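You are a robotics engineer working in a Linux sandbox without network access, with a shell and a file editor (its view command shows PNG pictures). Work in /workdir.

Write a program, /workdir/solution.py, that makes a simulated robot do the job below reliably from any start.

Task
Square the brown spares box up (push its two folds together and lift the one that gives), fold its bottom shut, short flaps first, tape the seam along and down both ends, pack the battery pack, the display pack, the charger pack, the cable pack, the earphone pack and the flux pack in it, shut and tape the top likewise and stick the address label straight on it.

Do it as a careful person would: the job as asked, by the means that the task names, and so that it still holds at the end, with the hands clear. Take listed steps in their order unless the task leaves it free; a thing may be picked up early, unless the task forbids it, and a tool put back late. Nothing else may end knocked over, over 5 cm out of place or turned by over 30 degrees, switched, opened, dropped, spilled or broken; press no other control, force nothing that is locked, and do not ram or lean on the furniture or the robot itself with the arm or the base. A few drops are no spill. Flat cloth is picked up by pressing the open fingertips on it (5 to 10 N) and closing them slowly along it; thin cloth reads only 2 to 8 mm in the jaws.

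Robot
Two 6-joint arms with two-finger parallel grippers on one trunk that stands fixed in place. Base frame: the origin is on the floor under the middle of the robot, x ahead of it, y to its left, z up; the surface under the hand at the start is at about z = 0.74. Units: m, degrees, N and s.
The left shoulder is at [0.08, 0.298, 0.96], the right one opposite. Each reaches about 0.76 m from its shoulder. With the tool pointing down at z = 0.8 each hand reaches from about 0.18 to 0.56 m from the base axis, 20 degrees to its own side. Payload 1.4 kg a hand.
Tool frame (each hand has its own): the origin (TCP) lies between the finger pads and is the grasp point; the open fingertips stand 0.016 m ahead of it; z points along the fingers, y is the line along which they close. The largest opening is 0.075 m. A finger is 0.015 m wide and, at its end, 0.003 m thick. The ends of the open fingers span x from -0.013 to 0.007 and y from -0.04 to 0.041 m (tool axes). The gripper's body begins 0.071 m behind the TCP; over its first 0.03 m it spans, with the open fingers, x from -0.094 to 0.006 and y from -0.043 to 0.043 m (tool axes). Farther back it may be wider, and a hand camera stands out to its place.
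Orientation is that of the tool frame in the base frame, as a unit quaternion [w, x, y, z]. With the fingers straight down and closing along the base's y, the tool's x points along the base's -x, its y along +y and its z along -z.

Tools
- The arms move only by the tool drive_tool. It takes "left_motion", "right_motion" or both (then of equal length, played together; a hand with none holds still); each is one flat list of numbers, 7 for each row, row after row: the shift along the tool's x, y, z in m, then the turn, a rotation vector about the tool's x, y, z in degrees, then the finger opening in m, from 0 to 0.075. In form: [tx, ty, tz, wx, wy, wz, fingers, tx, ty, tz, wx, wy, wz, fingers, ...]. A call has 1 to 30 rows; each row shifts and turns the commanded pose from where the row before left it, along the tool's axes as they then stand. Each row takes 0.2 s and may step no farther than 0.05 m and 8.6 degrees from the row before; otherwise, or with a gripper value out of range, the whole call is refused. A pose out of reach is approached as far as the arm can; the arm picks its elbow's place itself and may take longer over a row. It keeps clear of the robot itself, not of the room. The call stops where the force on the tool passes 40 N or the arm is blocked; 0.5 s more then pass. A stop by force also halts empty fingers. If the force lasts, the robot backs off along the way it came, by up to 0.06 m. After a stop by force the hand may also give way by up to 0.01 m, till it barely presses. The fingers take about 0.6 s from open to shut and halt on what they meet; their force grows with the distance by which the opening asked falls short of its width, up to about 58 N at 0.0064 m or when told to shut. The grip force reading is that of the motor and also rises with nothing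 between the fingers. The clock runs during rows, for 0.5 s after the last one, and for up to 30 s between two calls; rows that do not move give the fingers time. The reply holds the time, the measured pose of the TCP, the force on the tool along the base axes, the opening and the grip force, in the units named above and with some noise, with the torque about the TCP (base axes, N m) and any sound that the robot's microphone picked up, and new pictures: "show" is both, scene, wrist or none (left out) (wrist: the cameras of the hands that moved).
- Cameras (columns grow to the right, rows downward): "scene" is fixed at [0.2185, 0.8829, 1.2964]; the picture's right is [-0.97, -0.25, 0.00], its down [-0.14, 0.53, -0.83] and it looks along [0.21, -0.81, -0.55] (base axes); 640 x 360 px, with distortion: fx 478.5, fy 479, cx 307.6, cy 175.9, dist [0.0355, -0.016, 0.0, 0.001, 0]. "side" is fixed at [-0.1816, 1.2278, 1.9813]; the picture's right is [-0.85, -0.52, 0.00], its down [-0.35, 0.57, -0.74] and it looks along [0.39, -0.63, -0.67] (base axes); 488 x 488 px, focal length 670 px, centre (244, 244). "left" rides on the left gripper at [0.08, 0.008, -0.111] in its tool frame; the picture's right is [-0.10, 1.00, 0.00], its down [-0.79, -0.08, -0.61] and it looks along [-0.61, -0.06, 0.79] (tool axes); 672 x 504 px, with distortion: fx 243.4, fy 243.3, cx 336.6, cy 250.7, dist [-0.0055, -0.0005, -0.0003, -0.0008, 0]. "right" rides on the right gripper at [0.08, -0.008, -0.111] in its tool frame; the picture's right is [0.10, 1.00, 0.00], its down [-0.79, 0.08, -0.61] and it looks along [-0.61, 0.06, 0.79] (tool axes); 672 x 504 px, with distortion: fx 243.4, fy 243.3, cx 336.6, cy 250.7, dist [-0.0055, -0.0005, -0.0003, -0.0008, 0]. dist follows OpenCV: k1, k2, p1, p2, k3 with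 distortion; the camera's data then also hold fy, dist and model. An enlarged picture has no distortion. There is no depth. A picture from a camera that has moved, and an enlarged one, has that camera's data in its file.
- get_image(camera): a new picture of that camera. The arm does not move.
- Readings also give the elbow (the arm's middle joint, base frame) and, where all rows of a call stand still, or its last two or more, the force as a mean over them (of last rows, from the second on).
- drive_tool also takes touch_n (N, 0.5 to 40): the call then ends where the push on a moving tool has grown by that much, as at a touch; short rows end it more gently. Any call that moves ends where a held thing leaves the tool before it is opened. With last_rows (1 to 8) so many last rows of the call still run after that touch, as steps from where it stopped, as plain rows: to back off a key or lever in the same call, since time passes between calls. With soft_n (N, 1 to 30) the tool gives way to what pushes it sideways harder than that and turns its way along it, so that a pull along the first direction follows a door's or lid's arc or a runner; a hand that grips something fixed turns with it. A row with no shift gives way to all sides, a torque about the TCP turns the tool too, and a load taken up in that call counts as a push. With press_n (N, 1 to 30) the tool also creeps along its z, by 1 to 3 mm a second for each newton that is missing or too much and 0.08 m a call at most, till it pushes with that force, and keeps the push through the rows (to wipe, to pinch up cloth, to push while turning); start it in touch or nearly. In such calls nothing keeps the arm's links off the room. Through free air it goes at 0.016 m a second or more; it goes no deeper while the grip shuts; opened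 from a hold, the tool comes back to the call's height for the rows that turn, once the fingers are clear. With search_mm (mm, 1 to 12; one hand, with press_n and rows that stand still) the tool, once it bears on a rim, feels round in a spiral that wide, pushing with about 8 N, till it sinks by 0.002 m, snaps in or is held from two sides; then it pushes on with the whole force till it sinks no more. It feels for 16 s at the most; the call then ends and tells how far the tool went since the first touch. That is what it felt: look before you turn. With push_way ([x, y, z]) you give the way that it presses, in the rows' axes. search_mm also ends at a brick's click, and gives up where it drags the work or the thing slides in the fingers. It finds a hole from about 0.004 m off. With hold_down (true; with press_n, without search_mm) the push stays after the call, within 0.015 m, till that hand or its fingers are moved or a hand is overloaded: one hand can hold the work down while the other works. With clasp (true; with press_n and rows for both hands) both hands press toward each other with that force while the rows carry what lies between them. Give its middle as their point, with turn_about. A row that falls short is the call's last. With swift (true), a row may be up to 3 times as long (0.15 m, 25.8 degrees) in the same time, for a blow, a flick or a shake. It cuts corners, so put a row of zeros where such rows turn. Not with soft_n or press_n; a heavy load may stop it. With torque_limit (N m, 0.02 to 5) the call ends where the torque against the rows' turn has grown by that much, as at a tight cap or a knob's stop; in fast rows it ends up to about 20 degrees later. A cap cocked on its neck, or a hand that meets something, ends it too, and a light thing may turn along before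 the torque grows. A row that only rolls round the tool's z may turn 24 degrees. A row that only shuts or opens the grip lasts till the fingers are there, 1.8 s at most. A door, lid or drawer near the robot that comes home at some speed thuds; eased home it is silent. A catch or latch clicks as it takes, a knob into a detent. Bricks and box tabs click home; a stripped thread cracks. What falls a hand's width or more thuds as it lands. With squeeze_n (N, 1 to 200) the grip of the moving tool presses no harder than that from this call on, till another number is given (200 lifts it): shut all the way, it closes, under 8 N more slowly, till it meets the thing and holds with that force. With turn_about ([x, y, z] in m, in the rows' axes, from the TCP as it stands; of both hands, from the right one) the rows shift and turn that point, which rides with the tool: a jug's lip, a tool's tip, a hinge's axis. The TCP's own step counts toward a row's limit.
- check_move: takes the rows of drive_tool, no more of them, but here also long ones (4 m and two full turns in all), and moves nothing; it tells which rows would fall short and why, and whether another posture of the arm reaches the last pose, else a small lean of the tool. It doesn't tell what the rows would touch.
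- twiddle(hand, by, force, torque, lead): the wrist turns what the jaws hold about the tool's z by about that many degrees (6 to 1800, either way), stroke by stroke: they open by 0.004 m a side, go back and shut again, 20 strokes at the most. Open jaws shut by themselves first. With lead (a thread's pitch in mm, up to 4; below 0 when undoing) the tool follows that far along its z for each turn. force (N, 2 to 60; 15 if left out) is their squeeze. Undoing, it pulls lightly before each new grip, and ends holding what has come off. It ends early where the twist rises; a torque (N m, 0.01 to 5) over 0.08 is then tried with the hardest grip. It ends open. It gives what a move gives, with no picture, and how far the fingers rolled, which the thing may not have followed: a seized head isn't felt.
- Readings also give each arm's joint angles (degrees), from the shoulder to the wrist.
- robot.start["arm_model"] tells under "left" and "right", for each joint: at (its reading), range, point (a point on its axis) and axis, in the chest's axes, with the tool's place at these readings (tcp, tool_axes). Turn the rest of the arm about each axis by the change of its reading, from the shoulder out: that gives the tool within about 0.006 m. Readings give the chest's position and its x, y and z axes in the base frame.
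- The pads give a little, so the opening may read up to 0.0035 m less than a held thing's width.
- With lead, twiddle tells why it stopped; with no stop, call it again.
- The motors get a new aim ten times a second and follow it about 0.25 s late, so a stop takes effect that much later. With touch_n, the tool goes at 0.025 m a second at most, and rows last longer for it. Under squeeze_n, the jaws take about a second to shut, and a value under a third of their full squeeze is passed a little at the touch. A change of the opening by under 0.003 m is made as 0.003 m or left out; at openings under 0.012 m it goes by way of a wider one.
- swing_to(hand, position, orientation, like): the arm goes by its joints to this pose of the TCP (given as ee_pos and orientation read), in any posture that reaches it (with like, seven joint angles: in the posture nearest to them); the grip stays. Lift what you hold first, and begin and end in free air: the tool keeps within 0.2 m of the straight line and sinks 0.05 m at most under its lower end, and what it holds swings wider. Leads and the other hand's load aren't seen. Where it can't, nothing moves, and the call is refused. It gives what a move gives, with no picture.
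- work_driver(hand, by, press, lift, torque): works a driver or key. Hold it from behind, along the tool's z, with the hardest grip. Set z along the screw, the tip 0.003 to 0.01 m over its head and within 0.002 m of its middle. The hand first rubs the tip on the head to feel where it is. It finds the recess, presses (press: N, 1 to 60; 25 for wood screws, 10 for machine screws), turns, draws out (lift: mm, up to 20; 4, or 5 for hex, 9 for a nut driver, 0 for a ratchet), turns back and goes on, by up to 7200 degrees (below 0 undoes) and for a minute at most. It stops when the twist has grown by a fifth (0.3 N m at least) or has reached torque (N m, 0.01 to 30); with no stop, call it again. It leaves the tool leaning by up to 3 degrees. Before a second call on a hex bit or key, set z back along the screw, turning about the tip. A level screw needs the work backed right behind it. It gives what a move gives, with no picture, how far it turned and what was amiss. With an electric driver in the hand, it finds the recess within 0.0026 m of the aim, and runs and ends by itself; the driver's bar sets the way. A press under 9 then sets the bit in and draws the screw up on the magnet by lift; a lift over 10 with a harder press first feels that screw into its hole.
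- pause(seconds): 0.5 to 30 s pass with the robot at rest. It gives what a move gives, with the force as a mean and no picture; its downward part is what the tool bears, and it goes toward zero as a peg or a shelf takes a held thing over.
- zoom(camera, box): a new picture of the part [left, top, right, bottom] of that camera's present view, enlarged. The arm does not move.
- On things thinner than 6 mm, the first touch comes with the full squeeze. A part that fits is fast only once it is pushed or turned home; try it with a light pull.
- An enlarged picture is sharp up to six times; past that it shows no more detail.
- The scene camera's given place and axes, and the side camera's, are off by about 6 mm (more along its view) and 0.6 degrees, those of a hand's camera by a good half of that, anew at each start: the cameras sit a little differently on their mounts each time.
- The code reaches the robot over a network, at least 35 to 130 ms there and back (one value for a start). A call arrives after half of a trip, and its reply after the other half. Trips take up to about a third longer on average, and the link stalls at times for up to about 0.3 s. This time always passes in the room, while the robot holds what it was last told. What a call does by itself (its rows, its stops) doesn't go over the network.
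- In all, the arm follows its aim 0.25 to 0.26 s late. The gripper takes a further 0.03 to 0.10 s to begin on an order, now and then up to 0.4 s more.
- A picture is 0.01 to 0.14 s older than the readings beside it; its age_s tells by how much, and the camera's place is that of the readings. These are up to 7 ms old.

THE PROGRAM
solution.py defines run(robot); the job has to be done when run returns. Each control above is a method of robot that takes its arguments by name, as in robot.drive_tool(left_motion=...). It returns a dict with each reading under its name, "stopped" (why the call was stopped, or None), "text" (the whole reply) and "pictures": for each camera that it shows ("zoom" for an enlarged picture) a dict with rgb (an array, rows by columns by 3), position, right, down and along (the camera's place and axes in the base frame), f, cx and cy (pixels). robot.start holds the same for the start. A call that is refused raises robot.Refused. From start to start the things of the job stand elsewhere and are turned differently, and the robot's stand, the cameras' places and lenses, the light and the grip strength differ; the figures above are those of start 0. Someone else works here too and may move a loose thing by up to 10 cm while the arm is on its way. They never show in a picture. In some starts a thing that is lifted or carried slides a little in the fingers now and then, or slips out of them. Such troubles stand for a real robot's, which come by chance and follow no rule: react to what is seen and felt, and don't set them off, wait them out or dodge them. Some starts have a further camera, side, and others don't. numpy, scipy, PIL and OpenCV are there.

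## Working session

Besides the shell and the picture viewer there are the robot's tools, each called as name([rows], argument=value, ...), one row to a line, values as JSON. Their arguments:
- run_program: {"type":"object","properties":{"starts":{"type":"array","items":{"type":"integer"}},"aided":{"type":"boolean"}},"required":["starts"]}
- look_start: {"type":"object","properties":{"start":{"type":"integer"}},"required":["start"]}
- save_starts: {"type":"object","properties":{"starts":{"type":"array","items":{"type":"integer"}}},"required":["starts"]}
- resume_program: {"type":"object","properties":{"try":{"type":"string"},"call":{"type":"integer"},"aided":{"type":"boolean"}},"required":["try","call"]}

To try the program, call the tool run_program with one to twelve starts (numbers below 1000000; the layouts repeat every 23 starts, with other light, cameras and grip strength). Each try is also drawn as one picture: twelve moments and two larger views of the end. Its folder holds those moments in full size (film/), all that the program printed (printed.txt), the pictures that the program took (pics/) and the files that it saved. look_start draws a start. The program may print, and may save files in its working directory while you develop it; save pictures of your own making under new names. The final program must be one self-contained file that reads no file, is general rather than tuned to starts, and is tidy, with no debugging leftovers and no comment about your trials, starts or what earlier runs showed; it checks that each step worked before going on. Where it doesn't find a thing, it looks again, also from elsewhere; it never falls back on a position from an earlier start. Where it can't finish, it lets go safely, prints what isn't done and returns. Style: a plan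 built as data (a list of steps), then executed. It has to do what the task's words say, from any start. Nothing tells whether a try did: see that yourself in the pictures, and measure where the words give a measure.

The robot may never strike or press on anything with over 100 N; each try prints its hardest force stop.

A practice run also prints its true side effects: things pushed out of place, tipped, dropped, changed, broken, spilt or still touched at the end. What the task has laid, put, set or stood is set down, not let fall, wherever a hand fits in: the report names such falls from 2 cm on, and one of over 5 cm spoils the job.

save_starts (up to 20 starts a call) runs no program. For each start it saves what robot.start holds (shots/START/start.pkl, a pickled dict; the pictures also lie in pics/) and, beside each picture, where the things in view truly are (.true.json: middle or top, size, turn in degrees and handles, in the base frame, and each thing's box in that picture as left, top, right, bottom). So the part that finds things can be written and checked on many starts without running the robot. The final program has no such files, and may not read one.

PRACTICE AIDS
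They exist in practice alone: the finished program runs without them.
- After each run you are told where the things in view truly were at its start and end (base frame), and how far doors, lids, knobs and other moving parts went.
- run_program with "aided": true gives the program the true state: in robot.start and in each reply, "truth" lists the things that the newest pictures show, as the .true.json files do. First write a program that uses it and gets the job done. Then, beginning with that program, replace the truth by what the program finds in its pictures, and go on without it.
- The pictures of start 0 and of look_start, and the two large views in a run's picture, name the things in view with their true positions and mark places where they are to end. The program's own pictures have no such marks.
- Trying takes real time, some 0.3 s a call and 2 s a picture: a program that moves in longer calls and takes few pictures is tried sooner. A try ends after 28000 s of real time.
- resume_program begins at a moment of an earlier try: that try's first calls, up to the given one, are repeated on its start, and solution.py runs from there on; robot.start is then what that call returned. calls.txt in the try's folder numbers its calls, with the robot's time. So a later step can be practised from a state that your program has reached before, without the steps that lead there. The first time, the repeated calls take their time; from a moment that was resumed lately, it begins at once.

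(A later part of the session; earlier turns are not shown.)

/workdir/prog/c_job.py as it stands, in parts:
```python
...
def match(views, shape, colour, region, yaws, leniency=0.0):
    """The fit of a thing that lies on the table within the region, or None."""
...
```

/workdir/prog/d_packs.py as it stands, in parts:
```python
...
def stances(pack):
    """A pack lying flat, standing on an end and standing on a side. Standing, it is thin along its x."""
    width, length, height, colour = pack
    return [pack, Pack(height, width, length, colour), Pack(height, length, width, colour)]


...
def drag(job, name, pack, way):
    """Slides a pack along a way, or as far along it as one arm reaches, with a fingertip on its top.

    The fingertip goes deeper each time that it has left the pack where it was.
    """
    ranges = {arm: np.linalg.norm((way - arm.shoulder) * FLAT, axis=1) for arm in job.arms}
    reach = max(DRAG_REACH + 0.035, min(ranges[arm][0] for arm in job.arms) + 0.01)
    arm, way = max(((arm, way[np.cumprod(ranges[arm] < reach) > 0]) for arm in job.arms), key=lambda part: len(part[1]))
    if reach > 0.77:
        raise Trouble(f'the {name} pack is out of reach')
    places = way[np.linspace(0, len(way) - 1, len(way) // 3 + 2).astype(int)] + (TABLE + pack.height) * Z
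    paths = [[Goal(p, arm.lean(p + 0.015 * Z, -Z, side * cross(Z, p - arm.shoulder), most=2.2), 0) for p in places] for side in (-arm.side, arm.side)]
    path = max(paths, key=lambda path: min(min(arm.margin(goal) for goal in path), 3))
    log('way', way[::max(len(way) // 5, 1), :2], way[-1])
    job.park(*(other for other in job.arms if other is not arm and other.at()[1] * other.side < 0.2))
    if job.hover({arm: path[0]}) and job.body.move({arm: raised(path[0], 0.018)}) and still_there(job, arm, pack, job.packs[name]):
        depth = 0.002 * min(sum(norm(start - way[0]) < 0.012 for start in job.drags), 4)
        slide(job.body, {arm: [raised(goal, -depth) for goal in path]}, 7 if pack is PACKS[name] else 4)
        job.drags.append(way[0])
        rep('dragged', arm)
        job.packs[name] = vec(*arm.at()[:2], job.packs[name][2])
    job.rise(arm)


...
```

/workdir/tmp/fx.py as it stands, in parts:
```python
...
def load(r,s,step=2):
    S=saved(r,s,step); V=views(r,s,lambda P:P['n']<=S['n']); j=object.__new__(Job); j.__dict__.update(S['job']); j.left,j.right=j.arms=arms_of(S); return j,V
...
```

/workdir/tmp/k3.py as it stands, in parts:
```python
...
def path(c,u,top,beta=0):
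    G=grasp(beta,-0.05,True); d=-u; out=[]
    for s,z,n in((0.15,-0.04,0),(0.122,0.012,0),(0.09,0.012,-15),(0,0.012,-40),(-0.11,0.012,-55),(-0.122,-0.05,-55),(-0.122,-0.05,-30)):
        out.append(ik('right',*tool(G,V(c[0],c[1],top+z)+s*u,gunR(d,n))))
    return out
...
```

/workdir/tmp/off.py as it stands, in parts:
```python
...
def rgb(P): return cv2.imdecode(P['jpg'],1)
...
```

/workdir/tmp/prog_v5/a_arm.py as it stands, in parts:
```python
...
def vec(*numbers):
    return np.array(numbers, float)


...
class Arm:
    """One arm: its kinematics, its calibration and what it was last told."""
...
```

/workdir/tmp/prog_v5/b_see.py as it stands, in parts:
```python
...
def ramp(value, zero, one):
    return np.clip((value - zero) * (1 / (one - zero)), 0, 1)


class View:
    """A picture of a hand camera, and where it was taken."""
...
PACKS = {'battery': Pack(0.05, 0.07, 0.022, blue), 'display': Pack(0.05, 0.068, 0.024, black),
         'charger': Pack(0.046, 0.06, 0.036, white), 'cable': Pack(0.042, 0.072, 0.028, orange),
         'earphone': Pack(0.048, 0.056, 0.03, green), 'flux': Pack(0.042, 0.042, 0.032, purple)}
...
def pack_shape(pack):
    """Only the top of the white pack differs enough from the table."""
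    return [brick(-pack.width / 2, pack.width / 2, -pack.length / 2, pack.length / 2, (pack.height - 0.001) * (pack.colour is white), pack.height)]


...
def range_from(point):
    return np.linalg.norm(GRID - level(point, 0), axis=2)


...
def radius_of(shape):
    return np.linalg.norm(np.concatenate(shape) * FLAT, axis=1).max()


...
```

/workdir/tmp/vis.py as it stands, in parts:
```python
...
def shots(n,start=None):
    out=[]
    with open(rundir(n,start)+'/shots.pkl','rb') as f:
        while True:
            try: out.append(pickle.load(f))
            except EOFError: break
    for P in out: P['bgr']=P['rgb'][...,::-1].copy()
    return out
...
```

```bash
cd /workdir && for s in 0 1 10 5; do echo == $s; grep -E "stance|TRUE|TEXT|TROUBLE" runs/111_start$s/log.txt | sed 's/((.*//' | cut -c1-70 | awk '{$1=""; printf "%s |", $0} END{print ""}' | sed 's/stance //g'; done; grep -B8 "stance flux" runs/111_start0/log.txt | cut -c1-120 | tail -20
```

```text
== 0
 battery 0 [0.6363 0.1707 22.7] | display 0 [0.3577 0.269 25.83] | charger 0 [0.5414 0.3224 37.5] | TRUE charger (0.545 0.335 0.77) -26 90 0 | charger 1 [0.5454 0.3299 63.45] | charger 0 [0.5256 0.3058 141.2] | TRUE charger (0.528 0.31 0.758) -38 180 0 | cable 0 [0.634 0.3698 8.981] | earphone 0 [0.3516 0.4239 -7.732] | TRUE earphone (0.356 0.425 0.768) -165 90 0 | TRUE earphone (0.356 0.424 0.768) -163 90 0 | earphone 1 [0.3562 0.4221 106.3] | earphone 1 [0.354 0.4213 105.8] | earphone 0 [0.3429 0.4549 20.42] | TRUE earphone (0.344 0.457 0.755) -159 180 0 | flux 0 [0.4496 0.3628 118.5] | TRUE flux (0.462 0.367 0.761) 139 90 0 | flux 1 [0.4615 0.365 54.68] | flux 0 [0.4505 0.3563 141.5] | TRUE flux (0.451 0.354 0.766) -126 130 0 |
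== 1
 battery 0 [0.2547 0.2625 100.9] | display 0 [0.6025 0.3661 16.73] | charger 0 [0.2337 0.4318 10.23] | TRUE charger (0.235 0.434 0.77) -170 90 0 | TRUE charger (0.237 0.434 0.77) -170 90 0 | charger 1 [0.2378 0.4401 100.3] | charger 0 [0.2428 0.3937 10.03] | TRUE charger (0.244 0.392 0.758) -171 180 0 | cable 0 [0.5041 0.3257 106.3] | TRUE cable (0.51 0.321 0.776) 168 90 0 | cable 1 [0.5141 0.3271 79.53] | cable 0 [0.5174 0.3576 171.8] | TRUE cable (0.514 0.35 0.754) 172 0 0 | earphone 0 [0.4743 0.2512 88.55] | TRUE earphone (0.479 0.249 0.768) -13 90 0 | TRUE earphone (0.475 0.249 0.768) -9 90 0 | earphone 1 [0.4795 0.2551 81.36] | earphone 0 [0.4709 0.2172 169.8] | TRUE earphone (0.475 0.249 0.768) -9 90 10 | flux 0 [0.3544 0.3677 104] |
== 10
 battery 0 [0.2219 0.2831 7.804] | display 0 [0.2722 0.3898 90.75] | charger 0 [0.6021 0.2545 99.38] | TRUE charger (0.61 0.26 0.77) 149 90 0 | TRUE charger (0.578 0.277 0.763) -14 90 0 | charger 2 [0.5768 0.2787 67.47] | charger 0 [0.5826 0.2979 71.49] | TRUE charger (0.586 0.296 0.758) -109 0 0 | cable 0 [0.2873 0.4895 71.24] | TRUE cable (0.296 0.488 0.776) -171 90 0 | cable 1 [0.29 0.4879 99.57] | cable 0 [0.2819 0.5396 9.091] | TRUE cable (0.289 0.538 0.754) -171 180 0 | earphone 0 [0.6035 0.4185 138] | TRUE earphone (0.612 0.423 0.768) -141 90 0 | TRUE earphone (0.579 0.398 0.764) -178 90 0 | earphone 2 [0.5745 0.4008 118.9] | earphone 0 [0.5621 0.4278 116.3] | TRUE earphone (0.564 0.427 0.755) -64 180 0 | flux 0 [0.4183 0.3279 146.5] | TRUE flux (0.429 0.322 0.761) -171 90 0 | flux 1 [0.4243 0.3227 120.7] | flux 1 [0.4065 0.3542 126.2] | flux 0 [0.3889 0.3734 131.1] | TRUE flux (0.394 0.373 0.756) 131 180 0 |
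== 5
 battery 0 [0.4283 0.4155 71.37] | display 0 [0.6911 0.3643 25.11] | charger 0 [0.4711 0.2875 72.58] | TRUE charger (0.473 0.291 0.77) -30 90 0 | charger 1 [0.4773 0.2925 60.25] | charger 0 [0.4602 0.2719 142.1] | TRUE charger (0.457 0.266 0.758) -38 180 0 | cable 0 [0.616 0.092 57.84] | earphone 0 [0.3614 0.2079 112.3] | flux 0 [0.6707 0.2421 170.7] |
[189] find purple [0.44 0.368 120] 0.7059 [0.4438 0.3668 118.1] 0.5116 66
[189] find purple [0.44 0.368 120] 0.7059 [0.4438 0.3668 118.1] 0.5116 66
[189] stance flux 0 [0.4496 0.3628 118.5] ((0.45 0.366 0.756) 0 -152)
[195] bare 16 0
[197] pick l tip [0.44 0.356 0.762] e [-2 -1 -2] F (-3.1 0.6 0.7) g 0.0637
[210] TRUE flux (0.462 0.367 0.761) 139 90 0
[214] find purple [0.464 0.372 135] 0.6393 [0.463 0.3695 143.2] 0.4537 49
[214] find purple [0.456 0.364 45] 0.5879 [0.4615 0.365 54.68] 0.7297 81
[214] find purple [0.456 0.364 45] 0.5879 [0.4615 0.365 54.68] 0.7297 81
[214] stance flux 1 [0.4615 0.365 54.68] ((0.462 0.367 0.761) 90 139)
--
[226] find purple [0.1 -0.7 165] 0 [0.1 -0.7 165] 0 0
[226] find purple [0.1 -0.7 165] 0 [0.1 -0.7 165] 0 0
[226] find purple [0.1 -0.7 165] 0 [0.1 -0.7 165] 0 0
[226] find purple [0.444 0.348 45] 0.5561 [0.4476 0.3461 52.68] 0.4393 47
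[226] find purple [0.44 0.316 45] 0.03576 [0.4318 0.3219 50.39] 0.1525 18
[226] find purple [0.1 -0.7 165] 0 [0.1 -0.7 165] 0 0
[226] find purple [0.1 -0.7 165] 0 [0.1 -0.7 165] 0 0
[226] find purple [0.1 -0.7 165] 0 [0.1 -0.7 165] 0 0
[226] stance flux 0 [0.4505 0.3563 141.5] ((0.451 0.354 0.766) 130 -126)
```

```bash
cd /workdir && sed -i 's/7 if pack is PACKS\[name\] else 4)/7 if pack is PACKS[name] else 5)/' prog/d_packs.py && ls -d runs/10[3467]_*/shots.pkl | wc -l && cat > tmp/reg2.py <<'EOF'
exec(open('/workdir/tmp/off.py').read())
import re
def log(*a): pass
byc={p.colour.__name__:n for n,p in PACKS.items()}
out=[]
for d in sorted(glob.glob('runs/10[3467]_*/shots.pkl'))[int(sys.argv[1])::2]:
    d=os.path.dirname(d); want={}; step=0
    for l in open(d+'/log.txt'):
        m=re.match(r'\[(\d+)\] ==== (\d+)',l)
        if m: step=int(m[2])
        m=re.match(r'\[(\d+)\] find (\w+) \[.*?\] \S+ \[(.*?)\] (\S+)',l)
        if m and m[2] in byc and (step==2 or 12<=step<=17): want[int(m[1])]=(byc[m[2]],vec(*map(float,m[3].split())),float(m[4]))
    # the weakest fits of each try
    want=dict(sorted(want.items(),key=lambda k:k[1][2])[:5]); prev=None
    with open(d+'/shots.pkl','rb') as f:
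        while want:
            try: P=pickle.load(f)
            except EOFError: break
            if P['n'] in want and prev['cam']==P['cam']:
                name,pose,sh=want.pop(P['n']); a=Arm(P['cam'],1 if P['cam']=='left' else -1); V=[]
                for Q in (prev,P): a.__dict__.update(Q['arms'][a.name]); V.append(View(a,dict(Q,rgb=rgb(Q))))
                r=[]
                for p in stances(PACKS[name]):
                    s=pack_shape(p); fit=match(V,s,p.colour,ramp(range_from(pose)-radius_of(s),0.4,0)*(range_from(pose)<0.2),range(0,180,15)); r.append(round(float(fit.share),2) if fit else 0)
                out.append((round(max(r[1:])-r[0],2),d[5:],P['n'],name,r))
            prev=P
out.sort(reverse=True); print(len(out))
for o in out[:12]: print(o)
EOF
(python3 tmp/reg2.py 0 > tmp/r0.txt 2>&1 & python3 tmp/reg2.py 1 > tmp/r1.txt 2>&1; wait); cat tmp/r0.txt tmp/r1.txt
```

```text
36
85
(0, '107_start121', 644, 'cable', [0, 0, 0])
(0, '107_start121', 639, 'cable', [0, 0, 0])
(0, '106_start127', 110, 'flux', [0, 0, 0])
(0, '106_start127', 106, 'flux', [0, 0, 0])
(0, '106_start127', 102, 'flux', [0, 0, 0])
(0, '106_start127', 98, 'flux', [0, 0, 0])
(0, '106_start127', 93, 'flux', [0, 0, 0])
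(0, '106_start121', 648, 'cable', [0, 0, 0])
(0, '106_start121', 643, 'cable', [0, 0, 0])
(-0.07, '107_start129', 649, 'cable', [0.7, 0.63, 0])
(-0.14, '103_start103', 693, 'earphone', [0.88, 0, 0.74])
(-0.18, '107_start140', 78, 'flux', [0.82, 0.64, 0.64])
90
(0, '107_start143', 675, 'earphone', [0, 0, 0])
(-0.12, '106_start125', 115, 'charger', [0.81, 0.69, 0.59])
(-0.15, '106_start125', 764, 'flux', [0.73, 0.58, 0.58])
(-0.17, '107_start137', 117, 'flux', [0.8, 0.63, 0.63])
(-0.18, '103_start110', 735, 'flux', [0.82, 0.64, 0.64])
(-0.22, '107_start127', 576, 'display', [0.79, 0.57, 0])
(-0.22, '103_start93', 544, 'display', [0.77, 0.55, 0])
(-0.24, '107_start145', 751, 'earphone', [0.86, 0.62, 0.42])
(-0.24, '107_start127', 92, 'flux', [0.95, 0.71, 0.71])
(-0.24, '106_start125', 669, 'cable', [0.72, 0.47, 0.48])
(-0.25, '103_start110', 566, 'display', [0.88, 0, 0.63])
(-0.27, '107_start141', 700, 'flux', [0.94, 0.67, 0.67])
```

```bash
cd /workdir && ./final.py && cp solution.py tmp/final_v6.py
```

```text
undefined set()
unused set()
attrs never read set()
2243 lines; over 140: 20 over 120: 98
```

run_program(starts=[158,159,160,161,162,163,164,165,166,167,171,176])

```text
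start 158: the program ran to its end; ended at 1700 s after 1107 calls; force stops 0; side effects: none; picture: runs/112_start158/film.png
truly, at the start (base frame, m): brown spares box middle [0.271, 0.076, 0.742], turned -11.0 degrees; battery pack middle [0.302, 0.26, 0.751], turned -49.0 degrees; brown spares box inside top [0.263, 0.035, 0.818], turned -11.0 degrees; display pack middle [0.232, 0.398, 0.752], turned 173.0 degrees; charger pack middle [0.42, 0.289, 0.758], turned -93.0 degrees; cable pack middle [0.604, 0.397, 0.754], turned -44.0 degrees; earphone pack middle [0.308, 0.47, 0.755], turned -89.0 degrees; flux pack middle [0.375, 0.364, 0.756], turned 156.0 degrees; address label middle [0.313, -0.404, 0.815], turned -88.0 degrees; brown spares box left bottom flap middle [0.221, 0.002, 0.748], turned to 0.0 degrees (shut 90.0, open 0.0); brown spares box front bottom flap middle [0.255, -0.009, 0.742], turned to 0.0 degrees (shut 90.0, open 0.0); brown spares box left wall middle [0.237, 0.083, 0.748], turned to 2.0 degrees (shut 90.0, open 0.0); brown spares box back bottom flap middle [0.402, -0.037, 0.751], turned to 0.0 degrees (shut 90.0, open 0.0); brown spares box back wall middle [0.418, 0.048, 0.751], turned to 178.0 degrees (shut 90.0, open 0.0); brown spares box left top flap middle [0.252, 0.164, 0.748], turned to 0.0 degrees (shut 90.0, open 0.0); brown spares box front top flap middle [0.287, 0.161, 0.742], turned to 0.0 degrees (shut 90.0, open 0.0)
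truly, at the end (base frame, m): brown spares box middle [0.465, 0.092, 0.79], turned -49.0 degrees; battery pack middle [0.482, 0.013, 0.758], turned 130.0 degrees; display pack middle [0.436, 0.066, 0.756], turned -49.0 degrees; charger pack middle [0.371, 0.019, 0.761], turned -50.0 degrees; cable pack middle [0.431, 0.066, 0.782], turned 132.0 degrees; earphone pack middle [0.413, -0.037, 0.762], turned -50.0 degrees; flux pack middle [0.365, 0.013, 0.795], turned -140.0 degrees; address label middle [0.426, 0.057, 0.84], turned 40.0 degrees; label feeder middle [0.339, -0.403, 0.777], turned -88.0 degrees; brown spares box left top flap middle [0.36, 0.098, 0.832], turned to 93.4 degrees (shut 90.0, open 0.0); brown spares box left wall middle [0.335, 0.126, 0.79], turned to 89.0 degrees (shut 90.0, open 0.0); red tape gun middle [0.396, -0.231, 0.769], turned -7.0 degrees; brown spares box front top flap middle [0.436, 0.067, 0.838], turned to 90.3 degrees (shut 90.0, open 0.0); brown spares box left bottom flap middle [0.36, 0.098, 0.746], turned to 90.4 degrees (shut 90.0, open 0.0); brown spares box back top flap middle [0.379, 0.015, 0.838], turned to 90.3 degrees (shut 90.0, open 0.0); brown spares box back wall middle [0.35, -0.01, 0.79], turned to 91.0 degrees (shut 90.0, open 0.0)
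truly, parts that move: brown spares box left bottom flap turns from 90 (shut) to 0 (open) degrees: 0 at the start, 0 to 154.4 on the way, 90.4 at the end; brown spares box front bottom flap turns from 90 (shut) to 0 (open) degrees: 0 at the start, -1.2 to 90.4 on the way, 90 at the end; brown spares box left wall turns from 90 (shut) to 0 (open) degrees: 2 at the start, 2 to 135 on the way, 89 at the end; brown spares box back bottom flap turns from 90 (shut) to 0 (open) degrees: 0 at the start, -18.2 to 90.4 on the way, 90 at the end; brown spares box back wall turns from 90 (shut) to 0 (open) degrees: 178 at the start, 45 to 178 on the way, 91 at the end; brown spares box left top flap turns from 90 (shut) to 0 (open) degrees: 0 at the start, 0 to 153.9 on the way, 93.4 at the end; brown spares box front top flap turns from 90 (shut) to 0 (open) degrees: 0 at the start, -0.4 to 90.5 on the way, 90.3 at the end; brown spares box back top flap turns from 90 (shut) to 0 (open) degrees: 0 at the start, -1.1 to 90.5 on the way, 90.3 at the end
The box is packed, taped and labelled.

start 159: the program ran to its end; ended at 1718 s after 1131 calls; force stops 0; side effects: none; picture: runs/112_start159/film.png
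truly, at the start (base frame, m): brown spares box middle [0.392, 0.034, 0.742], turned -55.0 degrees; battery pack middle [0.307, 0.253, 0.751], turned -109.0 degrees; brown spares box inside top [0.358, 0.009, 0.818], turned -55.0 degrees; display pack middle [0.303, 0.37, 0.752], turned 80.0 degrees; charger pack middle [0.578, 0.062, 0.758], turned 112.0 degrees; cable pack middle [0.626, 0.32, 0.754], turned -119.0 degrees; earphone pack middle [0.59, 0.165, 0.755], turned -59.0 degrees; flux pack middle [0.535, 0.281, 0.756], turned 99.0 degrees; address label middle [0.67, -0.432, 0.815], turned -58.0 degrees; brown spares box left bottom flap middle [0.305, 0.015, 0.748], turned to 0.0 degrees (shut 90.0, open 0.0); brown spares box front bottom flap middle [0.322, -0.016, 0.742], turned to 0.0 degrees (shut 90.0, open 0.0); brown spares box left wall middle [0.372, 0.062, 0.748], turned to 2.0 degrees (shut 90.0, open 0.0); brown spares box left top flap middle [0.44, 0.11, 0.748], turned to 0.0 degrees (shut 90.0, open 0.0); brown spares box back bottom flap middle [0.408, -0.139, 0.751], turned to 0.0 degrees (shut 90.0, open 0.0); brown spares box front top flap middle [0.463, 0.083, 0.742], turned to 0.0 degrees (shut 90.0, open 0.0); brown spares box back wall middle [0.479, -0.089, 0.751], turned to 178.0 degrees (shut 90.0, open 0.0)
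truly, at the end (base frame, m): brown spares box middle [0.476, 0.013, 0.79], turned -94.0 degrees; battery pack middle [0.433, -0.054, 0.758], turned 86.0 degrees; brown spares box inside top [0.4, 0.019, 0.748], turned -94.0 degrees; display pack middle [0.437, 0.015, 0.756], turned -94.0 degrees; charger pack middle [0.364, 0.031, 0.761], turned 86.0 degrees; cable pack middle [0.434, 0.02, 0.782], turned 87.0 degrees; earphone pack middle [0.351, -0.045, 0.762], turned -97.0 degrees; flux pack middle [0.346, 0.029, 0.795], turned 176.0 degrees; address label middle [0.426, 0.014, 0.84], turned -6.0 degrees; brown spares box left top flap middle [0.405, 0.091, 0.832], turned to 93.1 degrees (shut 90.0, open 0.0); brown spares box left wall middle [0.407, 0.129, 0.79], turned to 89.0 degrees (shut 90.0, open 0.0); red tape gun middle [0.424, -0.346, 0.769], turned -13.0 degrees; brown spares box right top flap middle [0.394, -0.056, 0.834], turned to 90.0 degrees (shut 90.0, open 0.0); brown spares box right wall middle [0.391, -0.094, 0.79], turned to 89.0 degrees (shut 90.0, open 0.0); brown spares box back top flap middle [0.361, 0.019, 0.838], turned to 90.2 degrees (shut 90.0, open 0.0); brown spares box back wall middle [0.323, 0.022, 0.79], turned to 91.0 degrees (shut 90.0, open 0.0)
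truly, parts that move: brown spares box left bottom flap turns from 90 (shut) to 0 (open) degrees: 0 at the start, 0 to 155.1 on the way, 90.8 at the end; brown spares box front bottom flap turns from 90 (shut) to 0 (open) degrees: 0 at the start, -0.7 to 90.4 on the way, 90 at the end; brown spares box left wall turns from 90 (shut) to 0 (open) degrees: 2 at the start, 2 to 135 on the way, 89 at the end; brown spares box left top flap turns from 90 (shut) to 0 (open) degrees: 0 at the start, 0 to 153.6 on the way, 93.1 at the end; brown spares box back bottom flap turns from 90 (shut) to 0 (open) degrees: 0 at the start, -17.9 to 90.5 on the way, 90 at the end; brown spares box front top flap turns from 90 (shut) to 0 (open) degrees: 0 at the start, -0.6 to 90.5 on the way, 90.3 at the end; brown spares box back wall turns from 90 (shut) to 0 (open) degrees: 178 at the start, 45 to 178 on the way, 91 at the end; brown spares box back top flap turns from 90 (shut) to 0 (open) degrees: 0 at the start, -1.3 to 90.5 on the way, 90.2 at the end
The box is packed, taped and labelled.

start 160: the program ran to its end; ended at 1823 s after 1163 calls; force stops 0; side effects: none; picture: runs/112_start160/film.png
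truly, at the start (base frame, m): brown spares box middle [0.46, 0.005, 0.742], turned -90.0 degrees; battery pack middle [0.604, 0.322, 0.751], turned 67.0 degrees; brown spares box inside top [0.418, 0.005, 0.818], turned -90.0 degrees; display pack middle [0.375, 0.304, 0.752], turned 9.0 degrees; charger pack middle [0.541, 0.175, 0.758], turned -10.0 degrees; cable pack middle [0.619, 0.228, 0.754], turned -87.0 degrees; earphone pack middle [0.63, -0.141, 0.755], turned 52.0 degrees; flux pack middle [0.638, 0.062, 0.756], turned -4.0 degrees; address label middle [0.595, -0.497, 0.815], turned -90.0 degrees; brown spares box left bottom flap middle [0.378, 0.04, 0.748], turned to 0.0 degrees (shut 90.0, open 0.0); brown spares box left wall middle [0.46, 0.04, 0.748], turned to 2.0 degrees (shut 90.0, open 0.0); brown spares box front bottom flap middle [0.374, 0.005, 0.742], turned to 0.0 degrees (shut 90.0, open 0.0); brown spares box back bottom flap middle [0.374, -0.145, 0.751], turned to 0.0 degrees (shut 90.0, open 0.0); brown spares box left top flap middle [0.542, 0.04, 0.748], turned to 0.0 degrees (shut 90.0, open 0.0); brown spares box back wall middle [0.46, -0.145, 0.751], turned to 178.0 degrees (shut 90.0, open 0.0); brown spares box front top flap middle [0.546, 0.005, 0.742], turned to 0.0 degrees (shut 90.0, open 0.0)
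truly, at the end (base frame, m): brown spares box middle [0.495, 0.011, 0.79], turned -96.0 degrees; battery pack middle [0.449, -0.054, 0.758], turned -96.0 degrees; brown spares box inside top [0.418, 0.018, 0.748], turned -96.0 degrees; display pack middle [0.455, 0.014, 0.756], turned -95.0 degrees; charger pack middle [0.378, 0.027, 0.761], turned 83.0 degrees; cable pack middle [0.451, 0.016, 0.782], turned 85.0 degrees; earphone pack middle [0.368, -0.046, 0.762], turned 86.0 degrees; flux pack middle [0.374, 0.027, 0.795], turned -6.0 degrees; address label middle [0.442, 0.012, 0.84], turned -8.0 degrees; brown spares box left top flap middle [0.426, 0.09, 0.832], turned to 93.1 degrees (shut 90.0, open 0.0); brown spares box left wall middle [0.429, 0.128, 0.79], turned to 89.0 degrees (shut 90.0, open 0.0); brown spares box right top flap middle [0.41, -0.056, 0.834], turned to 90.0 degrees (shut 90.0, open 0.0); brown spares box right wall middle [0.407, -0.094, 0.79], turned to 89.0 degrees (shut 90.0, open 0.0); brown spares box back top flap middle [0.379, 0.02, 0.838], turned to 90.2 degrees (shut 90.0, open 0.0); red tape gun middle [0.483, -0.352, 0.769], turned 2.0 degrees; brown spares box back wall middle [0.341, 0.023, 0.79], turned to 91.0 degrees (shut 90.0, open 0.0)
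truly, parts that move: brown spares box left bottom flap turns from 90 (shut) to 0 (open) degrees: 0 at the start, 0 to 155.3 on the way, 90.8 at the end; brown spares box left wall turns from 90 (shut) to 0 (open) degrees: 2 at the start, 2 to 135 on the way, 89 at the end; brown spares box front bottom flap turns from 90 (shut) to 0 (open) degrees: 0 at the start, 0 to 90.5 on the way, 90 at the end; brown spares box back bottom flap turns from 90 (shut) to 0 (open) degrees: 0 at the start, -17.5 to 90.4 on the way, 90 at the end; brown spares box left top flap turns from 90 (shut) to 0 (open) degrees: 0 at the start, 0 to 153.6 on the way, 93.1 at the end; brown spares box back wall turns from 90 (shut) to 0 (open) degrees: 178 at the start, 45 to 178 on the way, 91 at the end; brown spares box front top flap turns from 90 (shut) to 0 (open) degrees: 0 at the start, -0.7 to 90.5 on the way, 90.3 at the end; brown spares box back top flap turns from 90 (shut) to 0 (open) degrees: 0 at the start, -1.7 to 90.4 on the way, 90.2 at the end
The box is packed, taped and labelled.

start 161: the program ran to its end; ended at 1700 s after 1110 calls; force stops 0; side effects: none; picture: runs/112_start161/film.png
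truly, at the start (base frame, m): brown spares box middle [0.38, 0.088, 0.742], turned -88.0 degrees; battery pack middle [0.638, 0.177, 0.751], turned 23.0 degrees; brown spares box inside top [0.337, 0.086, 0.818], turned -88.0 degrees; display pack middle [0.36, 0.274, 0.752], turned -154.0 degrees; charger pack middle [0.541, 0.328, 0.758], turned 38.0 degrees; cable pack middle [0.631, 0.374, 0.754], turned -170.0 degrees; earphone pack middle [0.352, 0.425, 0.755], turned 172.0 degrees; flux pack middle [0.45, 0.366, 0.756], turned -152.0 degrees; address label middle [0.606, -0.405, 0.815], turned -83.0 degrees; brown spares box back bottom flap middle [0.3, -0.066, 0.751], turned to 0.0 degrees (shut 90.0, open 0.0); brown spares box front bottom flap middle [0.293, 0.084, 0.742], turned to 0.0 degrees (shut 90.0, open 0.0); brown spares box left bottom flap middle [0.296, 0.119, 0.748], turned to 0.0 degrees (shut 90.0, open 0.0); brown spares box back wall middle [0.386, -0.062, 0.751], turned to 178.0 degrees (shut 90.0, open 0.0); brown spares box left wall middle [0.378, 0.123, 0.748], turned to 2.0 degrees (shut 90.0, open 0.0); brown spares box back top flap middle [0.472, -0.058, 0.751], turned to 0.0 degrees (shut 90.0, open 0.0); brown spares box front top flap middle [0.466, 0.091, 0.742], turned to 0.0 degrees (shut 90.0, open 0.0)
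truly, at the end (base frame, m): brown spares box middle [0.493, 0.02, 0.79], turned -91.0 degrees; battery pack middle [0.453, -0.05, 0.758], turned -93.0 degrees; brown spares box inside top [0.416, 0.022, 0.748], turned -91.0 degrees; display pack middle [0.455, 0.019, 0.756], turned 89.0 degrees; charger pack middle [0.376, 0.031, 0.761], turned 89.0 degrees; cable pack middle [0.449, 0.024, 0.782], turned 89.0 degrees; earphone pack middle [0.369, -0.039, 0.762], turned 88.0 degrees; flux pack middle [0.364, 0.029, 0.795], turned 178.0 degrees; address label middle [0.435, 0.022, 0.84], turned -1.0 degrees; brown spares box left top flap middle [0.419, 0.094, 0.832], turned to 92.8 degrees (shut 90.0, open 0.0); brown spares box left wall middle [0.419, 0.132, 0.79], turned to 89.0 degrees (shut 90.0, open 0.0); brown spares box right top flap middle [0.414, -0.053, 0.834], turned to 90.0 degrees (shut 90.0, open 0.0); brown spares box right wall middle [0.413, -0.091, 0.79], turned to 89.0 degrees (shut 90.0, open 0.0); red tape gun middle [0.469, -0.233, 0.769], turned 0.0 degrees; brown spares box back top flap middle [0.377, 0.02, 0.838], turned to 90.2 degrees (shut 90.0, open 0.0); brown spares box back wall middle [0.339, 0.021, 0.79], turned to 91.0 degrees (shut 90.0, open 0.0)
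truly, parts that move: brown spares box back bottom flap turns from 90 (shut) to 0 (open) degrees: 0 at the start, -17.2 to 90.5 on the way, 90 at the end; brown spares box front bottom flap turns from 90 (shut) to 0 (open) degrees: 0 at the start, -1.4 to 90.4 on the way, 90 at the end; brown spares box left bottom flap turns from 90 (shut) to 0 (open) degrees: 0 at the start, 0 to 154.5 on the way, 90.4 at the end; brown spares box back wall turns from 90 (shut) to 0 (open) degrees: 178 at the start, 45 to 178 on the way, 91 at the end; brown spares box left wall turns from 90 (shut) to 0 (open) degrees: 2 at the start, 2 to 135 on the way, 89 at the end; brown spares box back top flap turns from 90 (shut) to 0 (open) degrees: 0 at the start, -1.1 to 90.4 on the way, 90.2 at the end; brown spares box front top flap turns from 90 (shut) to 0 (open) degrees: 0 at the start, -0.4 to 90.5 on the way, 90.3 at the end; brown spares box right top flap turns from 90 (shut) to 0 (open) degrees: -0 at the start, -0 to 137.8 on the way, 90 at the end
The box is packed, taped and labelled.

start 162: the program ran to its end; ended at 1631 s after 1076 calls; force stops 0; side effects: none; picture: runs/112_start162/film.png
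truly, at the start (base frame, m): brown spares box middle [0.335, 0.049, 0.742], turned -59.0 degrees; battery pack middle [0.255, 0.259, 0.751], turned -80.0 degrees; brown spares box inside top [0.299, 0.027, 0.818], turned -59.0 degrees; display pack middle [0.601, 0.361, 0.752], turned -164.0 degrees; charger pack middle [0.236, 0.429, 0.758], turned 9.0 degrees; cable pack middle [0.5, 0.32, 0.754], turned -74.0 degrees; earphone pack middle [0.471, 0.246, 0.755], turned 88.0 degrees; flux pack middle [0.352, 0.361, 0.756], turned 103.0 degrees; address label middle [0.488, -0.451, 0.815], turned -92.0 degrees; brown spares box left bottom flap middle [0.246, 0.036, 0.748], turned to 0.0 degrees (shut 90.0, open 0.0); brown spares box front bottom flap middle [0.261, 0.004, 0.742], turned to 0.0 degrees (shut 90.0, open 0.0); brown spares box left wall middle [0.317, 0.079, 0.748], turned to 2.0 degrees (shut 90.0, open 0.0); brown spares box back bottom flap middle [0.339, -0.124, 0.751], turned to 0.0 degrees (shut 90.0, open 0.0); brown spares box back wall middle [0.413, -0.079, 0.751], turned to 178.0 degrees (shut 90.0, open 0.0); brown spares box left top flap middle [0.387, 0.121, 0.748], turned to 0.0 degrees (shut 90.0, open 0.0); brown spares box front top flap middle [0.409, 0.093, 0.742], turned to 0.0 degrees (shut 90.0, open 0.0)
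truly, at the end (base frame, m): brown spares box middle [0.485, 0.009, 0.79], turned -94.0 degrees; battery pack middle [0.442, -0.057, 0.758], turned 85.0 degrees; display pack middle [0.447, 0.014, 0.756], turned 86.0 degrees; charger pack middle [0.368, 0.025, 0.761], turned -95.0 degrees; cable pack middle [0.443, 0.017, 0.782], turned 86.0 degrees; earphone pack middle [0.36, -0.046, 0.762], turned 85.0 degrees; flux pack middle [0.357, 0.025, 0.795], turned 85.0 degrees; address label middle [0.436, 0.011, 0.84], turned -6.0 degrees; brown spares box left top flap middle [0.414, 0.087, 0.832], turned to 93.1 degrees (shut 90.0, open 0.0); brown spares box left wall middle [0.416, 0.125, 0.79], turned to 89.0 degrees (shut 90.0, open 0.0); red tape gun middle [0.454, -0.287, 0.769], turned -7.0 degrees; brown spares box right top flap middle [0.402, -0.06, 0.834], turned to 90.0 degrees (shut 90.0, open 0.0); brown spares box right wall middle [0.4, -0.098, 0.79], turned to 89.0 degrees (shut 90.0, open 0.0); brown spares box back top flap middle [0.37, 0.015, 0.838], turned to 90.2 degrees (shut 90.0, open 0.0); brown spares box back wall middle [0.332, 0.018, 0.79], turned to 91.0 degrees (shut 90.0, open 0.0); brown spares box left bottom flap middle [0.414, 0.087, 0.746], turned to 90.6 degrees (shut 90.0, open 0.0)
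truly, parts that move: brown spares box left bottom flap turns from 90 (shut) to 0 (open) degrees: 0 at the start, 0 to 154.9 on the way, 90.6 at the end; brown spares box front bottom flap turns from 90 (shut) to 0 (open) degrees: 0 at the start, -1.3 to 90.4 on the way, 90 at the end; brown spares box left wall turns from 90 (shut) to 0 (open) degrees: 2 at the start, 2 to 135 on the way, 89 at the end; brown spares box back bottom flap turns from 90 (shut) to 0 (open) degrees: 0 at the start, -17.4 to 90.5 on the way, 90 at the end; brown spares box back wall turns from 90 (shut) to 0 (open) degrees: 178 at the start, 45 to 178 on the way, 91 at the end; brown spares box left top flap turns from 90 (shut) to 0 (open) degrees: 0 at the start, 0 to 153.6 on the way, 93.1 at the end; brown spares box front top flap turns from 90 (shut) to 0 (open) degrees: 0 at the start, -0.3 to 90.5 on the way, 90.3 at the end; brown spares box right top flap turns from 90 (shut) to 0 (open) degrees: -0 at the start, -0 to 138 on the way, 90 at the end
The box is packed, taped and labelled.

start 163: the program ran to its end; ended at 1664 s after 1129 calls; force stops 0; side effects: none; picture: runs/112_start163/film.png
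truly, at the start (base frame, m): brown spares box middle [0.46, 0.017, 0.742], turned -59.0 degrees; battery pack middle [0.386, 0.258, 0.751], turned 99.0 degrees; brown spares box inside top [0.424, -0.005, 0.818], turned -59.0 degrees; display pack middle [0.509, 0.286, 0.752], turned 37.0 degrees; charger pack middle [0.491, 0.414, 0.758], turned 90.0 degrees; cable pack middle [0.645, 0.102, 0.754], turned 43.0 degrees; earphone pack middle [0.701, 0.378, 0.755], turned -84.0 degrees; flux pack middle [0.621, 0.218, 0.756], turned -29.0 degrees; address label middle [0.71, -0.43, 0.815], turned -81.0 degrees; brown spares box left bottom flap middle [0.371, 0.005, 0.748], turned to 0.0 degrees (shut 90.0, open 0.0); brown spares box front bottom flap middle [0.386, -0.027, 0.742], turned to 0.0 degrees (shut 90.0, open 0.0); brown spares box left wall middle [0.442, 0.047, 0.748], turned to 2.0 degrees (shut 90.0, open 0.0); brown spares box left top flap middle [0.513, 0.089, 0.748], turned to 0.0 degrees (shut 90.0, open 0.0); brown spares box back bottom flap middle [0.462, -0.156, 0.751], turned to 0.0 degrees (shut 90.0, open 0.0); brown spares box front top flap middle [0.534, 0.061, 0.742], turned to 0.0 degrees (shut 90.0, open 0.0); brown spares box back wall middle [0.537, -0.112, 0.751], turned to 178.0 degrees (shut 90.0, open 0.0)
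truly, at the end (base frame, m): brown spares box middle [0.476, 0.016, 0.79], turned -95.0 degrees; battery pack middle [0.432, -0.051, 0.758], turned -95.0 degrees; brown spares box inside top [0.399, 0.022, 0.748], turned -95.0 degrees; display pack middle [0.435, 0.015, 0.756], turned -94.0 degrees; charger pack middle [0.355, 0.032, 0.761], turned 85.0 degrees; cable pack middle [0.431, 0.019, 0.782], turned -95.0 degrees; earphone pack middle [0.347, -0.042, 0.762], turned -96.0 degrees; flux pack middle [0.346, 0.031, 0.795], turned 85.0 degrees; address label middle [0.425, 0.019, 0.84], turned -7.0 degrees; brown spares box left top flap middle [0.406, 0.094, 0.832], turned to 93.5 degrees (shut 90.0, open 0.0); brown spares box left wall middle [0.408, 0.132, 0.79], turned to 88.9 degrees (shut 90.0, open 0.0); brown spares box right top flap middle [0.392, -0.052, 0.834], turned to 90.0 degrees (shut 90.0, open 0.0); brown spares box right wall middle [0.389, -0.09, 0.79], turned to 88.9 degrees (shut 90.0, open 0.0); brown spares box back top flap middle [0.36, 0.023, 0.838], turned to 90.3 degrees (shut 90.0, open 0.0); red tape gun middle [0.485, -0.35, 0.769], turned 0.0 degrees; brown spares box back wall middle [0.322, 0.026, 0.79], turned to 91.1 degrees (shut 90.0, open 0.0)
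truly, parts that move: brown spares box left bottom flap turns from 90 (shut) to 0 (open) degrees: 0 at the start, 0 to 154.6 on the way, 90.4 at the end; brown spares box front bottom flap turns from 90 (shut) to 0 (open) degrees: 0 at the start, -1.5 to 90.4 on the way, 90 at the end; brown spares box left wall turns from 90 (shut) to 0 (open) degrees: 2 at the start, 2 to 135 on the way, 88.9 at the end; brown spares box left top flap turns from 90 (shut) to 0 (open) degrees: 0 at the start, 0 to 154.1 on the way, 93.5 at the end; brown spares box back bottom flap turns from 90 (shut) to 0 (open) degrees: 0 at the start, -17.8 to 90.5 on the way, 90 at the end; brown spares box front top flap turns from 90 (shut) to 0 (open) degrees: 0 at the start, -0.4 to 90.5 on the way, 90.3 at the end; brown spares box back wall turns from 90 (shut) to 0 (open) degrees: 178 at the start, 45 to 178 on the way, 91.1 at the end; brown spares box back top flap turns from 90 (shut) to 0 (open) degrees: 0 at the start, -1.3 to 90.5 on the way, 90.3 at the end
The box is packed, taped and labelled.

start 164: the program ran to its end; ended at 1610 s after 1051 calls; force stops 0; side effects: none; picture: runs/112_start164/film.png
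truly, at the start (base frame, m): brown spares box middle [0.339, 0.038, 0.742], turned -88.0 degrees; battery pack middle [0.455, 0.322, 0.751], turned -152.0 degrees; brown spares box inside top [0.297, 0.037, 0.818], turned -88.0 degrees; display pack middle [0.283, 0.263, 0.752], turned -77.0 degrees; charger pack middle [0.233, 0.391, 0.758], turned 167.0 degrees; cable pack middle [0.542, 0.142, 0.754], turned -8.0 degrees; earphone pack middle [0.355, 0.357, 0.755], turned -95.0 degrees; flux pack middle [0.587, 0.302, 0.756], turned 104.0 degrees; address label middle [0.495, -0.447, 0.815], turned -90.0 degrees; brown spares box back bottom flap middle [0.257, -0.114, 0.751], turned to 0.0 degrees (shut 90.0, open 0.0); brown spares box front bottom flap middle [0.253, 0.036, 0.742], turned to 0.0 degrees (shut 90.0, open 0.0); brown spares box left bottom flap middle [0.255, 0.071, 0.748], turned to 0.0 degrees (shut 90.0, open 0.0); brown spares box back wall middle [0.344, -0.112, 0.751], turned to 178.0 degrees (shut 90.0, open 0.0); brown spares box left wall middle [0.338, 0.073, 0.748], turned to 2.0 degrees (shut 90.0, open 0.0); brown spares box back top flap middle [0.43, -0.109, 0.751], turned to 0.0 degrees (shut 90.0, open 0.0); brown spares box front top flap middle [0.425, 0.041, 0.742], turned to 0.0 degrees (shut 90.0, open 0.0)
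truly, at the end (base frame, m): brown spares box middle [0.475, 0.004, 0.79], turned -98.0 degrees; battery pack middle [0.427, -0.062, 0.758], turned 82.0 degrees; brown spares box inside top [0.399, 0.015, 0.748], turned -98.0 degrees; display pack middle [0.437, 0.008, 0.756], turned 82.0 degrees; charger pack middle [0.363, 0.024, 0.761], turned 82.0 degrees; cable pack middle [0.434, 0.011, 0.782], turned 83.0 degrees; earphone pack middle [0.343, -0.047, 0.762], turned -99.0 degrees; flux pack middle [0.35, 0.025, 0.795], turned -8.0 degrees; address label middle [0.426, 0.005, 0.84], turned -10.0 degrees; red tape gun middle [0.379, -0.301, 0.769], turned 1.0 degrees; brown spares box left top flap middle [0.409, 0.086, 0.832], turned to 93.5 degrees (shut 90.0, open 0.0); brown spares box left wall middle [0.414, 0.124, 0.79], turned to 89.0 degrees (shut 90.0, open 0.0); brown spares box right top flap middle [0.388, -0.059, 0.834], turned to 90.0 degrees (shut 90.0, open 0.0); brown spares box right wall middle [0.383, -0.097, 0.79], turned to 89.0 degrees (shut 90.0, open 0.0); brown spares box back top flap middle [0.36, 0.018, 0.838], turned to 90.3 degrees (shut 90.0, open 0.0); brown spares box back wall middle [0.322, 0.023, 0.79], turned to 91.0 degrees (shut 90.0, open 0.0)
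truly, parts that move: brown spares box back bottom flap turns from 90 (shut) to 0 (open) degrees: 0 at the start, -18.3 to 90.5 on the way, 90 at the end; brown spares box front bottom flap turns from 90 (shut) to 0 (open) degrees: 0 at the start, -1.5 to 90.4 on the way, 90 at the end; brown spares box left bottom flap turns from 90 (shut) to 0 (open) degrees: 0 at the start, 0 to 155.3 on the way, 90.9 at the end; brown spares box back wall turns from 90 (shut) to 0 (open) degrees: 178 at the start, 45 to 178 on the way, 91 at the end; brown spares box left wall turns from 90 (shut) to 0 (open) degrees: 2 at the start, 2 to 135 on the way, 89 at the end; brown spares box back top flap turns from 90 (shut) to 0 (open) degrees: 0 at the start, -0.9 to 90.5 on the way, 90.3 at the end; brown spares box front top flap turns from 90 (shut) to 0 (open) degrees: 0 at the start, -0.3 to 90.5 on the way, 90.3 at the end; brown spares box left top flap turns from 90 (shut) to 0 (open) degrees: 0 at the start, 0 to 154.2 on the way, 93.5 at the end
The box is packed, taped and labelled.

start 165: the program ran to its end; ended at 1562 s after 1081 calls; force stops 0; side effects: none; picture: runs/112_start165/film.png
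truly, at the start (base frame, m): brown spares box middle [0.382, 0.133, 0.742], turned -104.0 degrees; battery pack middle [0.545, 0.422, 0.751], turned -47.0 degrees; brown spares box inside top [0.341, 0.143, 0.818], turned -104.0 degrees; display pack middle [0.347, 0.518, 0.752], turned -171.0 degrees; charger pack middle [0.456, 0.303, 0.758], turned 53.0 degrees; cable pack middle [0.412, 0.406, 0.754], turned -86.0 degrees; earphone pack middle [0.24, 0.371, 0.755], turned 69.0 degrees; flux pack middle [0.331, 0.329, 0.756], turned -90.0 degrees; address label middle [0.613, -0.255, 0.815], turned -118.0 degrees; brown spares box back bottom flap middle [0.262, 0.007, 0.751], turned to 0.0 degrees (shut 90.0, open 0.0); brown spares box back wall middle [0.346, -0.013, 0.751], turned to 178.0 degrees (shut 90.0, open 0.0); brown spares box front bottom flap middle [0.298, 0.153, 0.742], turned to 0.0 degrees (shut 90.0, open 0.0); brown spares box left bottom flap middle [0.31, 0.186, 0.748], turned to 0.0 degrees (shut 90.0, open 0.0); brown spares box left wall middle [0.39, 0.167, 0.748], turned to 2.0 degrees (shut 90.0, open 0.0); brown spares box back top flap middle [0.43, -0.034, 0.751], turned to 0.0 degrees (shut 90.0, open 0.0); brown spares box front top flap middle [0.466, 0.112, 0.742], turned to 0.0 degrees (shut 90.0, open 0.0)
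truly, at the end (base frame, m): brown spares box middle [0.475, 0.015, 0.79], turned -94.0 degrees; battery pack middle [0.431, -0.051, 0.758], turned 85.0 degrees; brown spares box inside top [0.398, 0.021, 0.748], turned -94.0 degrees; display pack middle [0.437, 0.017, 0.756], turned -93.0 degrees; charger pack middle [0.354, 0.032, 0.761], turned 86.0 degrees; cable pack middle [0.432, 0.02, 0.782], turned 85.0 degrees; earphone pack middle [0.347, -0.043, 0.762], turned 83.0 degrees; flux pack middle [0.348, 0.031, 0.795], turned -4.0 degrees; address label middle [0.424, 0.015, 0.84], turned -6.0 degrees; red tape gun middle [0.362, -0.211, 0.769], turned -4.0 degrees; brown spares box left top flap middle [0.404, 0.094, 0.832], turned to 93.1 degrees (shut 90.0, open 0.0); brown spares box left wall middle [0.407, 0.132, 0.79], turned to 89.0 degrees (shut 90.0, open 0.0); brown spares box right top flap middle [0.392, -0.053, 0.834], turned to 90.0 degrees (shut 90.0, open 0.0); brown spares box right wall middle [0.389, -0.091, 0.79], turned to 89.0 degrees (shut 90.0, open 0.0); brown spares box back top flap middle [0.359, 0.022, 0.838], turned to 90.3 degrees (shut 90.0, open 0.0); brown spares box back wall middle [0.321, 0.025, 0.79], turned to 91.0 degrees (shut 90.0, open 0.0)
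truly, parts that move: brown spares box back bottom flap turns from 90 (shut) to 0 (open) degrees: 0 at the start, -19.5 to 90.5 on the way, 90 at the end; brown spares box back wall turns from 90 (shut) to 0 (open) degrees: 178 at the start, 45 to 178 on the way, 91 at the end; brown spares box front bottom flap turns from 90 (shut) to 0 (open) degrees: 0 at the start, -1.5 to 90.4 on the way, 90 at the end; brown spares box left bottom flap turns from 90 (shut) to 0 (open) degrees: 0 at the start, 0 to 154.9 on the way, 90.6 at the end; brown spares box left wall turns from 90 (shut) to 0 (open) degrees: 2 at the start, 2 to 135 on the way, 89 at the end; brown spares box back top flap turns from 90 (shut) to 0 (open) degrees: 0 at the start, -0.9 to 90.5 on the way, 90.3 at the end; brown spares box front top flap turns from 90 (shut) to 0 (open) degrees: 0 at the start, -0.4 to 90.5 on the way, 90.3 at the end; brown spares box left top flap turns from 90 (shut) to 0 (open) degrees: 0 at the start, 0 to 153.6 on the way, 93.1 at the end
The box is packed, taped and labelled.

start 166: the program ran to its end; ended at 1756 s after 1143 calls; force stops 0; side effects: none; picture: runs/112_start166/film.png
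truly, at the start (base frame, m): brown spares box middle [0.396, 0.023, 0.742], turned -79.0 degrees; battery pack middle [0.428, 0.411, 0.751], turned 71.0 degrees; brown spares box inside top [0.355, 0.015, 0.818], turned -79.0 degrees; display pack middle [0.687, 0.363, 0.752], turned -155.0 degrees; charger pack middle [0.47, 0.286, 0.758], turned 73.0 degrees; cable pack middle [0.61, 0.091, 0.754], turned -122.0 degrees; earphone pack middle [0.366, 0.2, 0.755], turned -68.0 degrees; flux pack middle [0.662, 0.238, 0.756], turned -99.0 degrees; address label middle [0.593, -0.453, 0.815], turned -92.0 degrees; brown spares box back bottom flap middle [0.341, -0.14, 0.751], turned to 0.0 degrees (shut 90.0, open 0.0); brown spares box back wall middle [0.425, -0.124, 0.751], turned to 178.0 degrees (shut 90.0, open 0.0); brown spares box front bottom flap middle [0.312, 0.007, 0.742], turned to 0.0 degrees (shut 90.0, open 0.0); brown spares box left bottom flap middle [0.309, 0.042, 0.748], turned to 0.0 degrees (shut 90.0, open 0.0); brown spares box left wall middle [0.39, 0.058, 0.748], turned to 2.0 degrees (shut 90.0, open 0.0); brown spares box back top flap middle [0.51, -0.107, 0.751], turned to 0.0 degrees (shut 90.0, open 0.0); brown spares box front top flap middle [0.481, 0.04, 0.742], turned to 0.0 degrees (shut 90.0, open 0.0)
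truly, at the end (base frame, m): brown spares box middle [0.485, 0.012, 0.79], turned -94.0 degrees; battery pack middle [0.441, -0.06, 0.758], turned -95.0 degrees; brown spares box inside top [0.408, 0.017, 0.748], turned -94.0 degrees; display pack middle [0.446, 0.012, 0.756], turned 87.0 degrees; charger pack middle [0.365, 0.023, 0.761], turned 85.0 degrees; cable pack middle [0.441, 0.015, 0.782], turned 87.0 degrees; earphone pack middle [0.358, -0.049, 0.762], turned -96.0 degrees; flux pack middle [0.357, 0.022, 0.795], turned 176.0 degrees; address label middle [0.435, 0.012, 0.84], turned -5.0 degrees; brown spares box left top flap middle [0.414, 0.089, 0.832], turned to 93.7 degrees (shut 90.0, open 0.0); brown spares box left wall middle [0.416, 0.127, 0.79], turned to 89.0 degrees (shut 90.0, open 0.0); brown spares box right top flap middle [0.403, -0.058, 0.834], turned to 90.0 degrees (shut 90.0, open 0.0); brown spares box right wall middle [0.4, -0.096, 0.79], turned to 89.0 degrees (shut 90.0, open 0.0); red tape gun middle [0.473, -0.289, 0.769], turned -9.0 degrees; brown spares box back top flap middle [0.37, 0.017, 0.838], turned to 90.3 degrees (shut 90.0, open 0.0); brown spares box back wall middle [0.331, 0.02, 0.79], turned to 91.0 degrees (shut 90.0, open 0.0)
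truly, parts that move: brown spares box back bottom flap turns from 90 (shut) to 0 (open) degrees: 0 at the start, -17 to 90.6 on the way, 90 at the end; brown spares box back wall turns from 90 (shut) to 0 (open) degrees: 178 at the start, 45 to 178 on the way, 91 at the end; brown spares box front bottom flap turns from 90 (shut) to 0 (open) degrees: 0 at the start, -0.1 to 90.4 on the way, 90 at the end; brown spares box left bottom flap turns from 90 (shut) to 0 (open) degrees: 0 at the start, 0 to 155 on the way, 90.7 at the end; brown spares box left wall turns from 90 (shut) to 0 (open) degrees: 2 at the start, 2 to 135 on the way, 89 at the end; brown spares box back top flap turns from 90 (shut) to 0 (open) degrees: 0 at the start, -1.1 to 90.5 on the way, 90.3 at the end; brown spares box front top flap turns from 90 (shut) to 0 (open) degrees: 0 at the start, -0.6 to 90.5 on the way, 90.3 at the end; brown spares box left top flap turns from 90 (shut) to 0 (open) degrees: 0 at the start, 0 to 154.4 on the way, 93.7 at the end
The box is packed, taped and labelled.

start 167: the program ran to its end; ended at 1722 s after 1139 calls; force stops 0; side effects: none; picture: runs/112_start167/film.png
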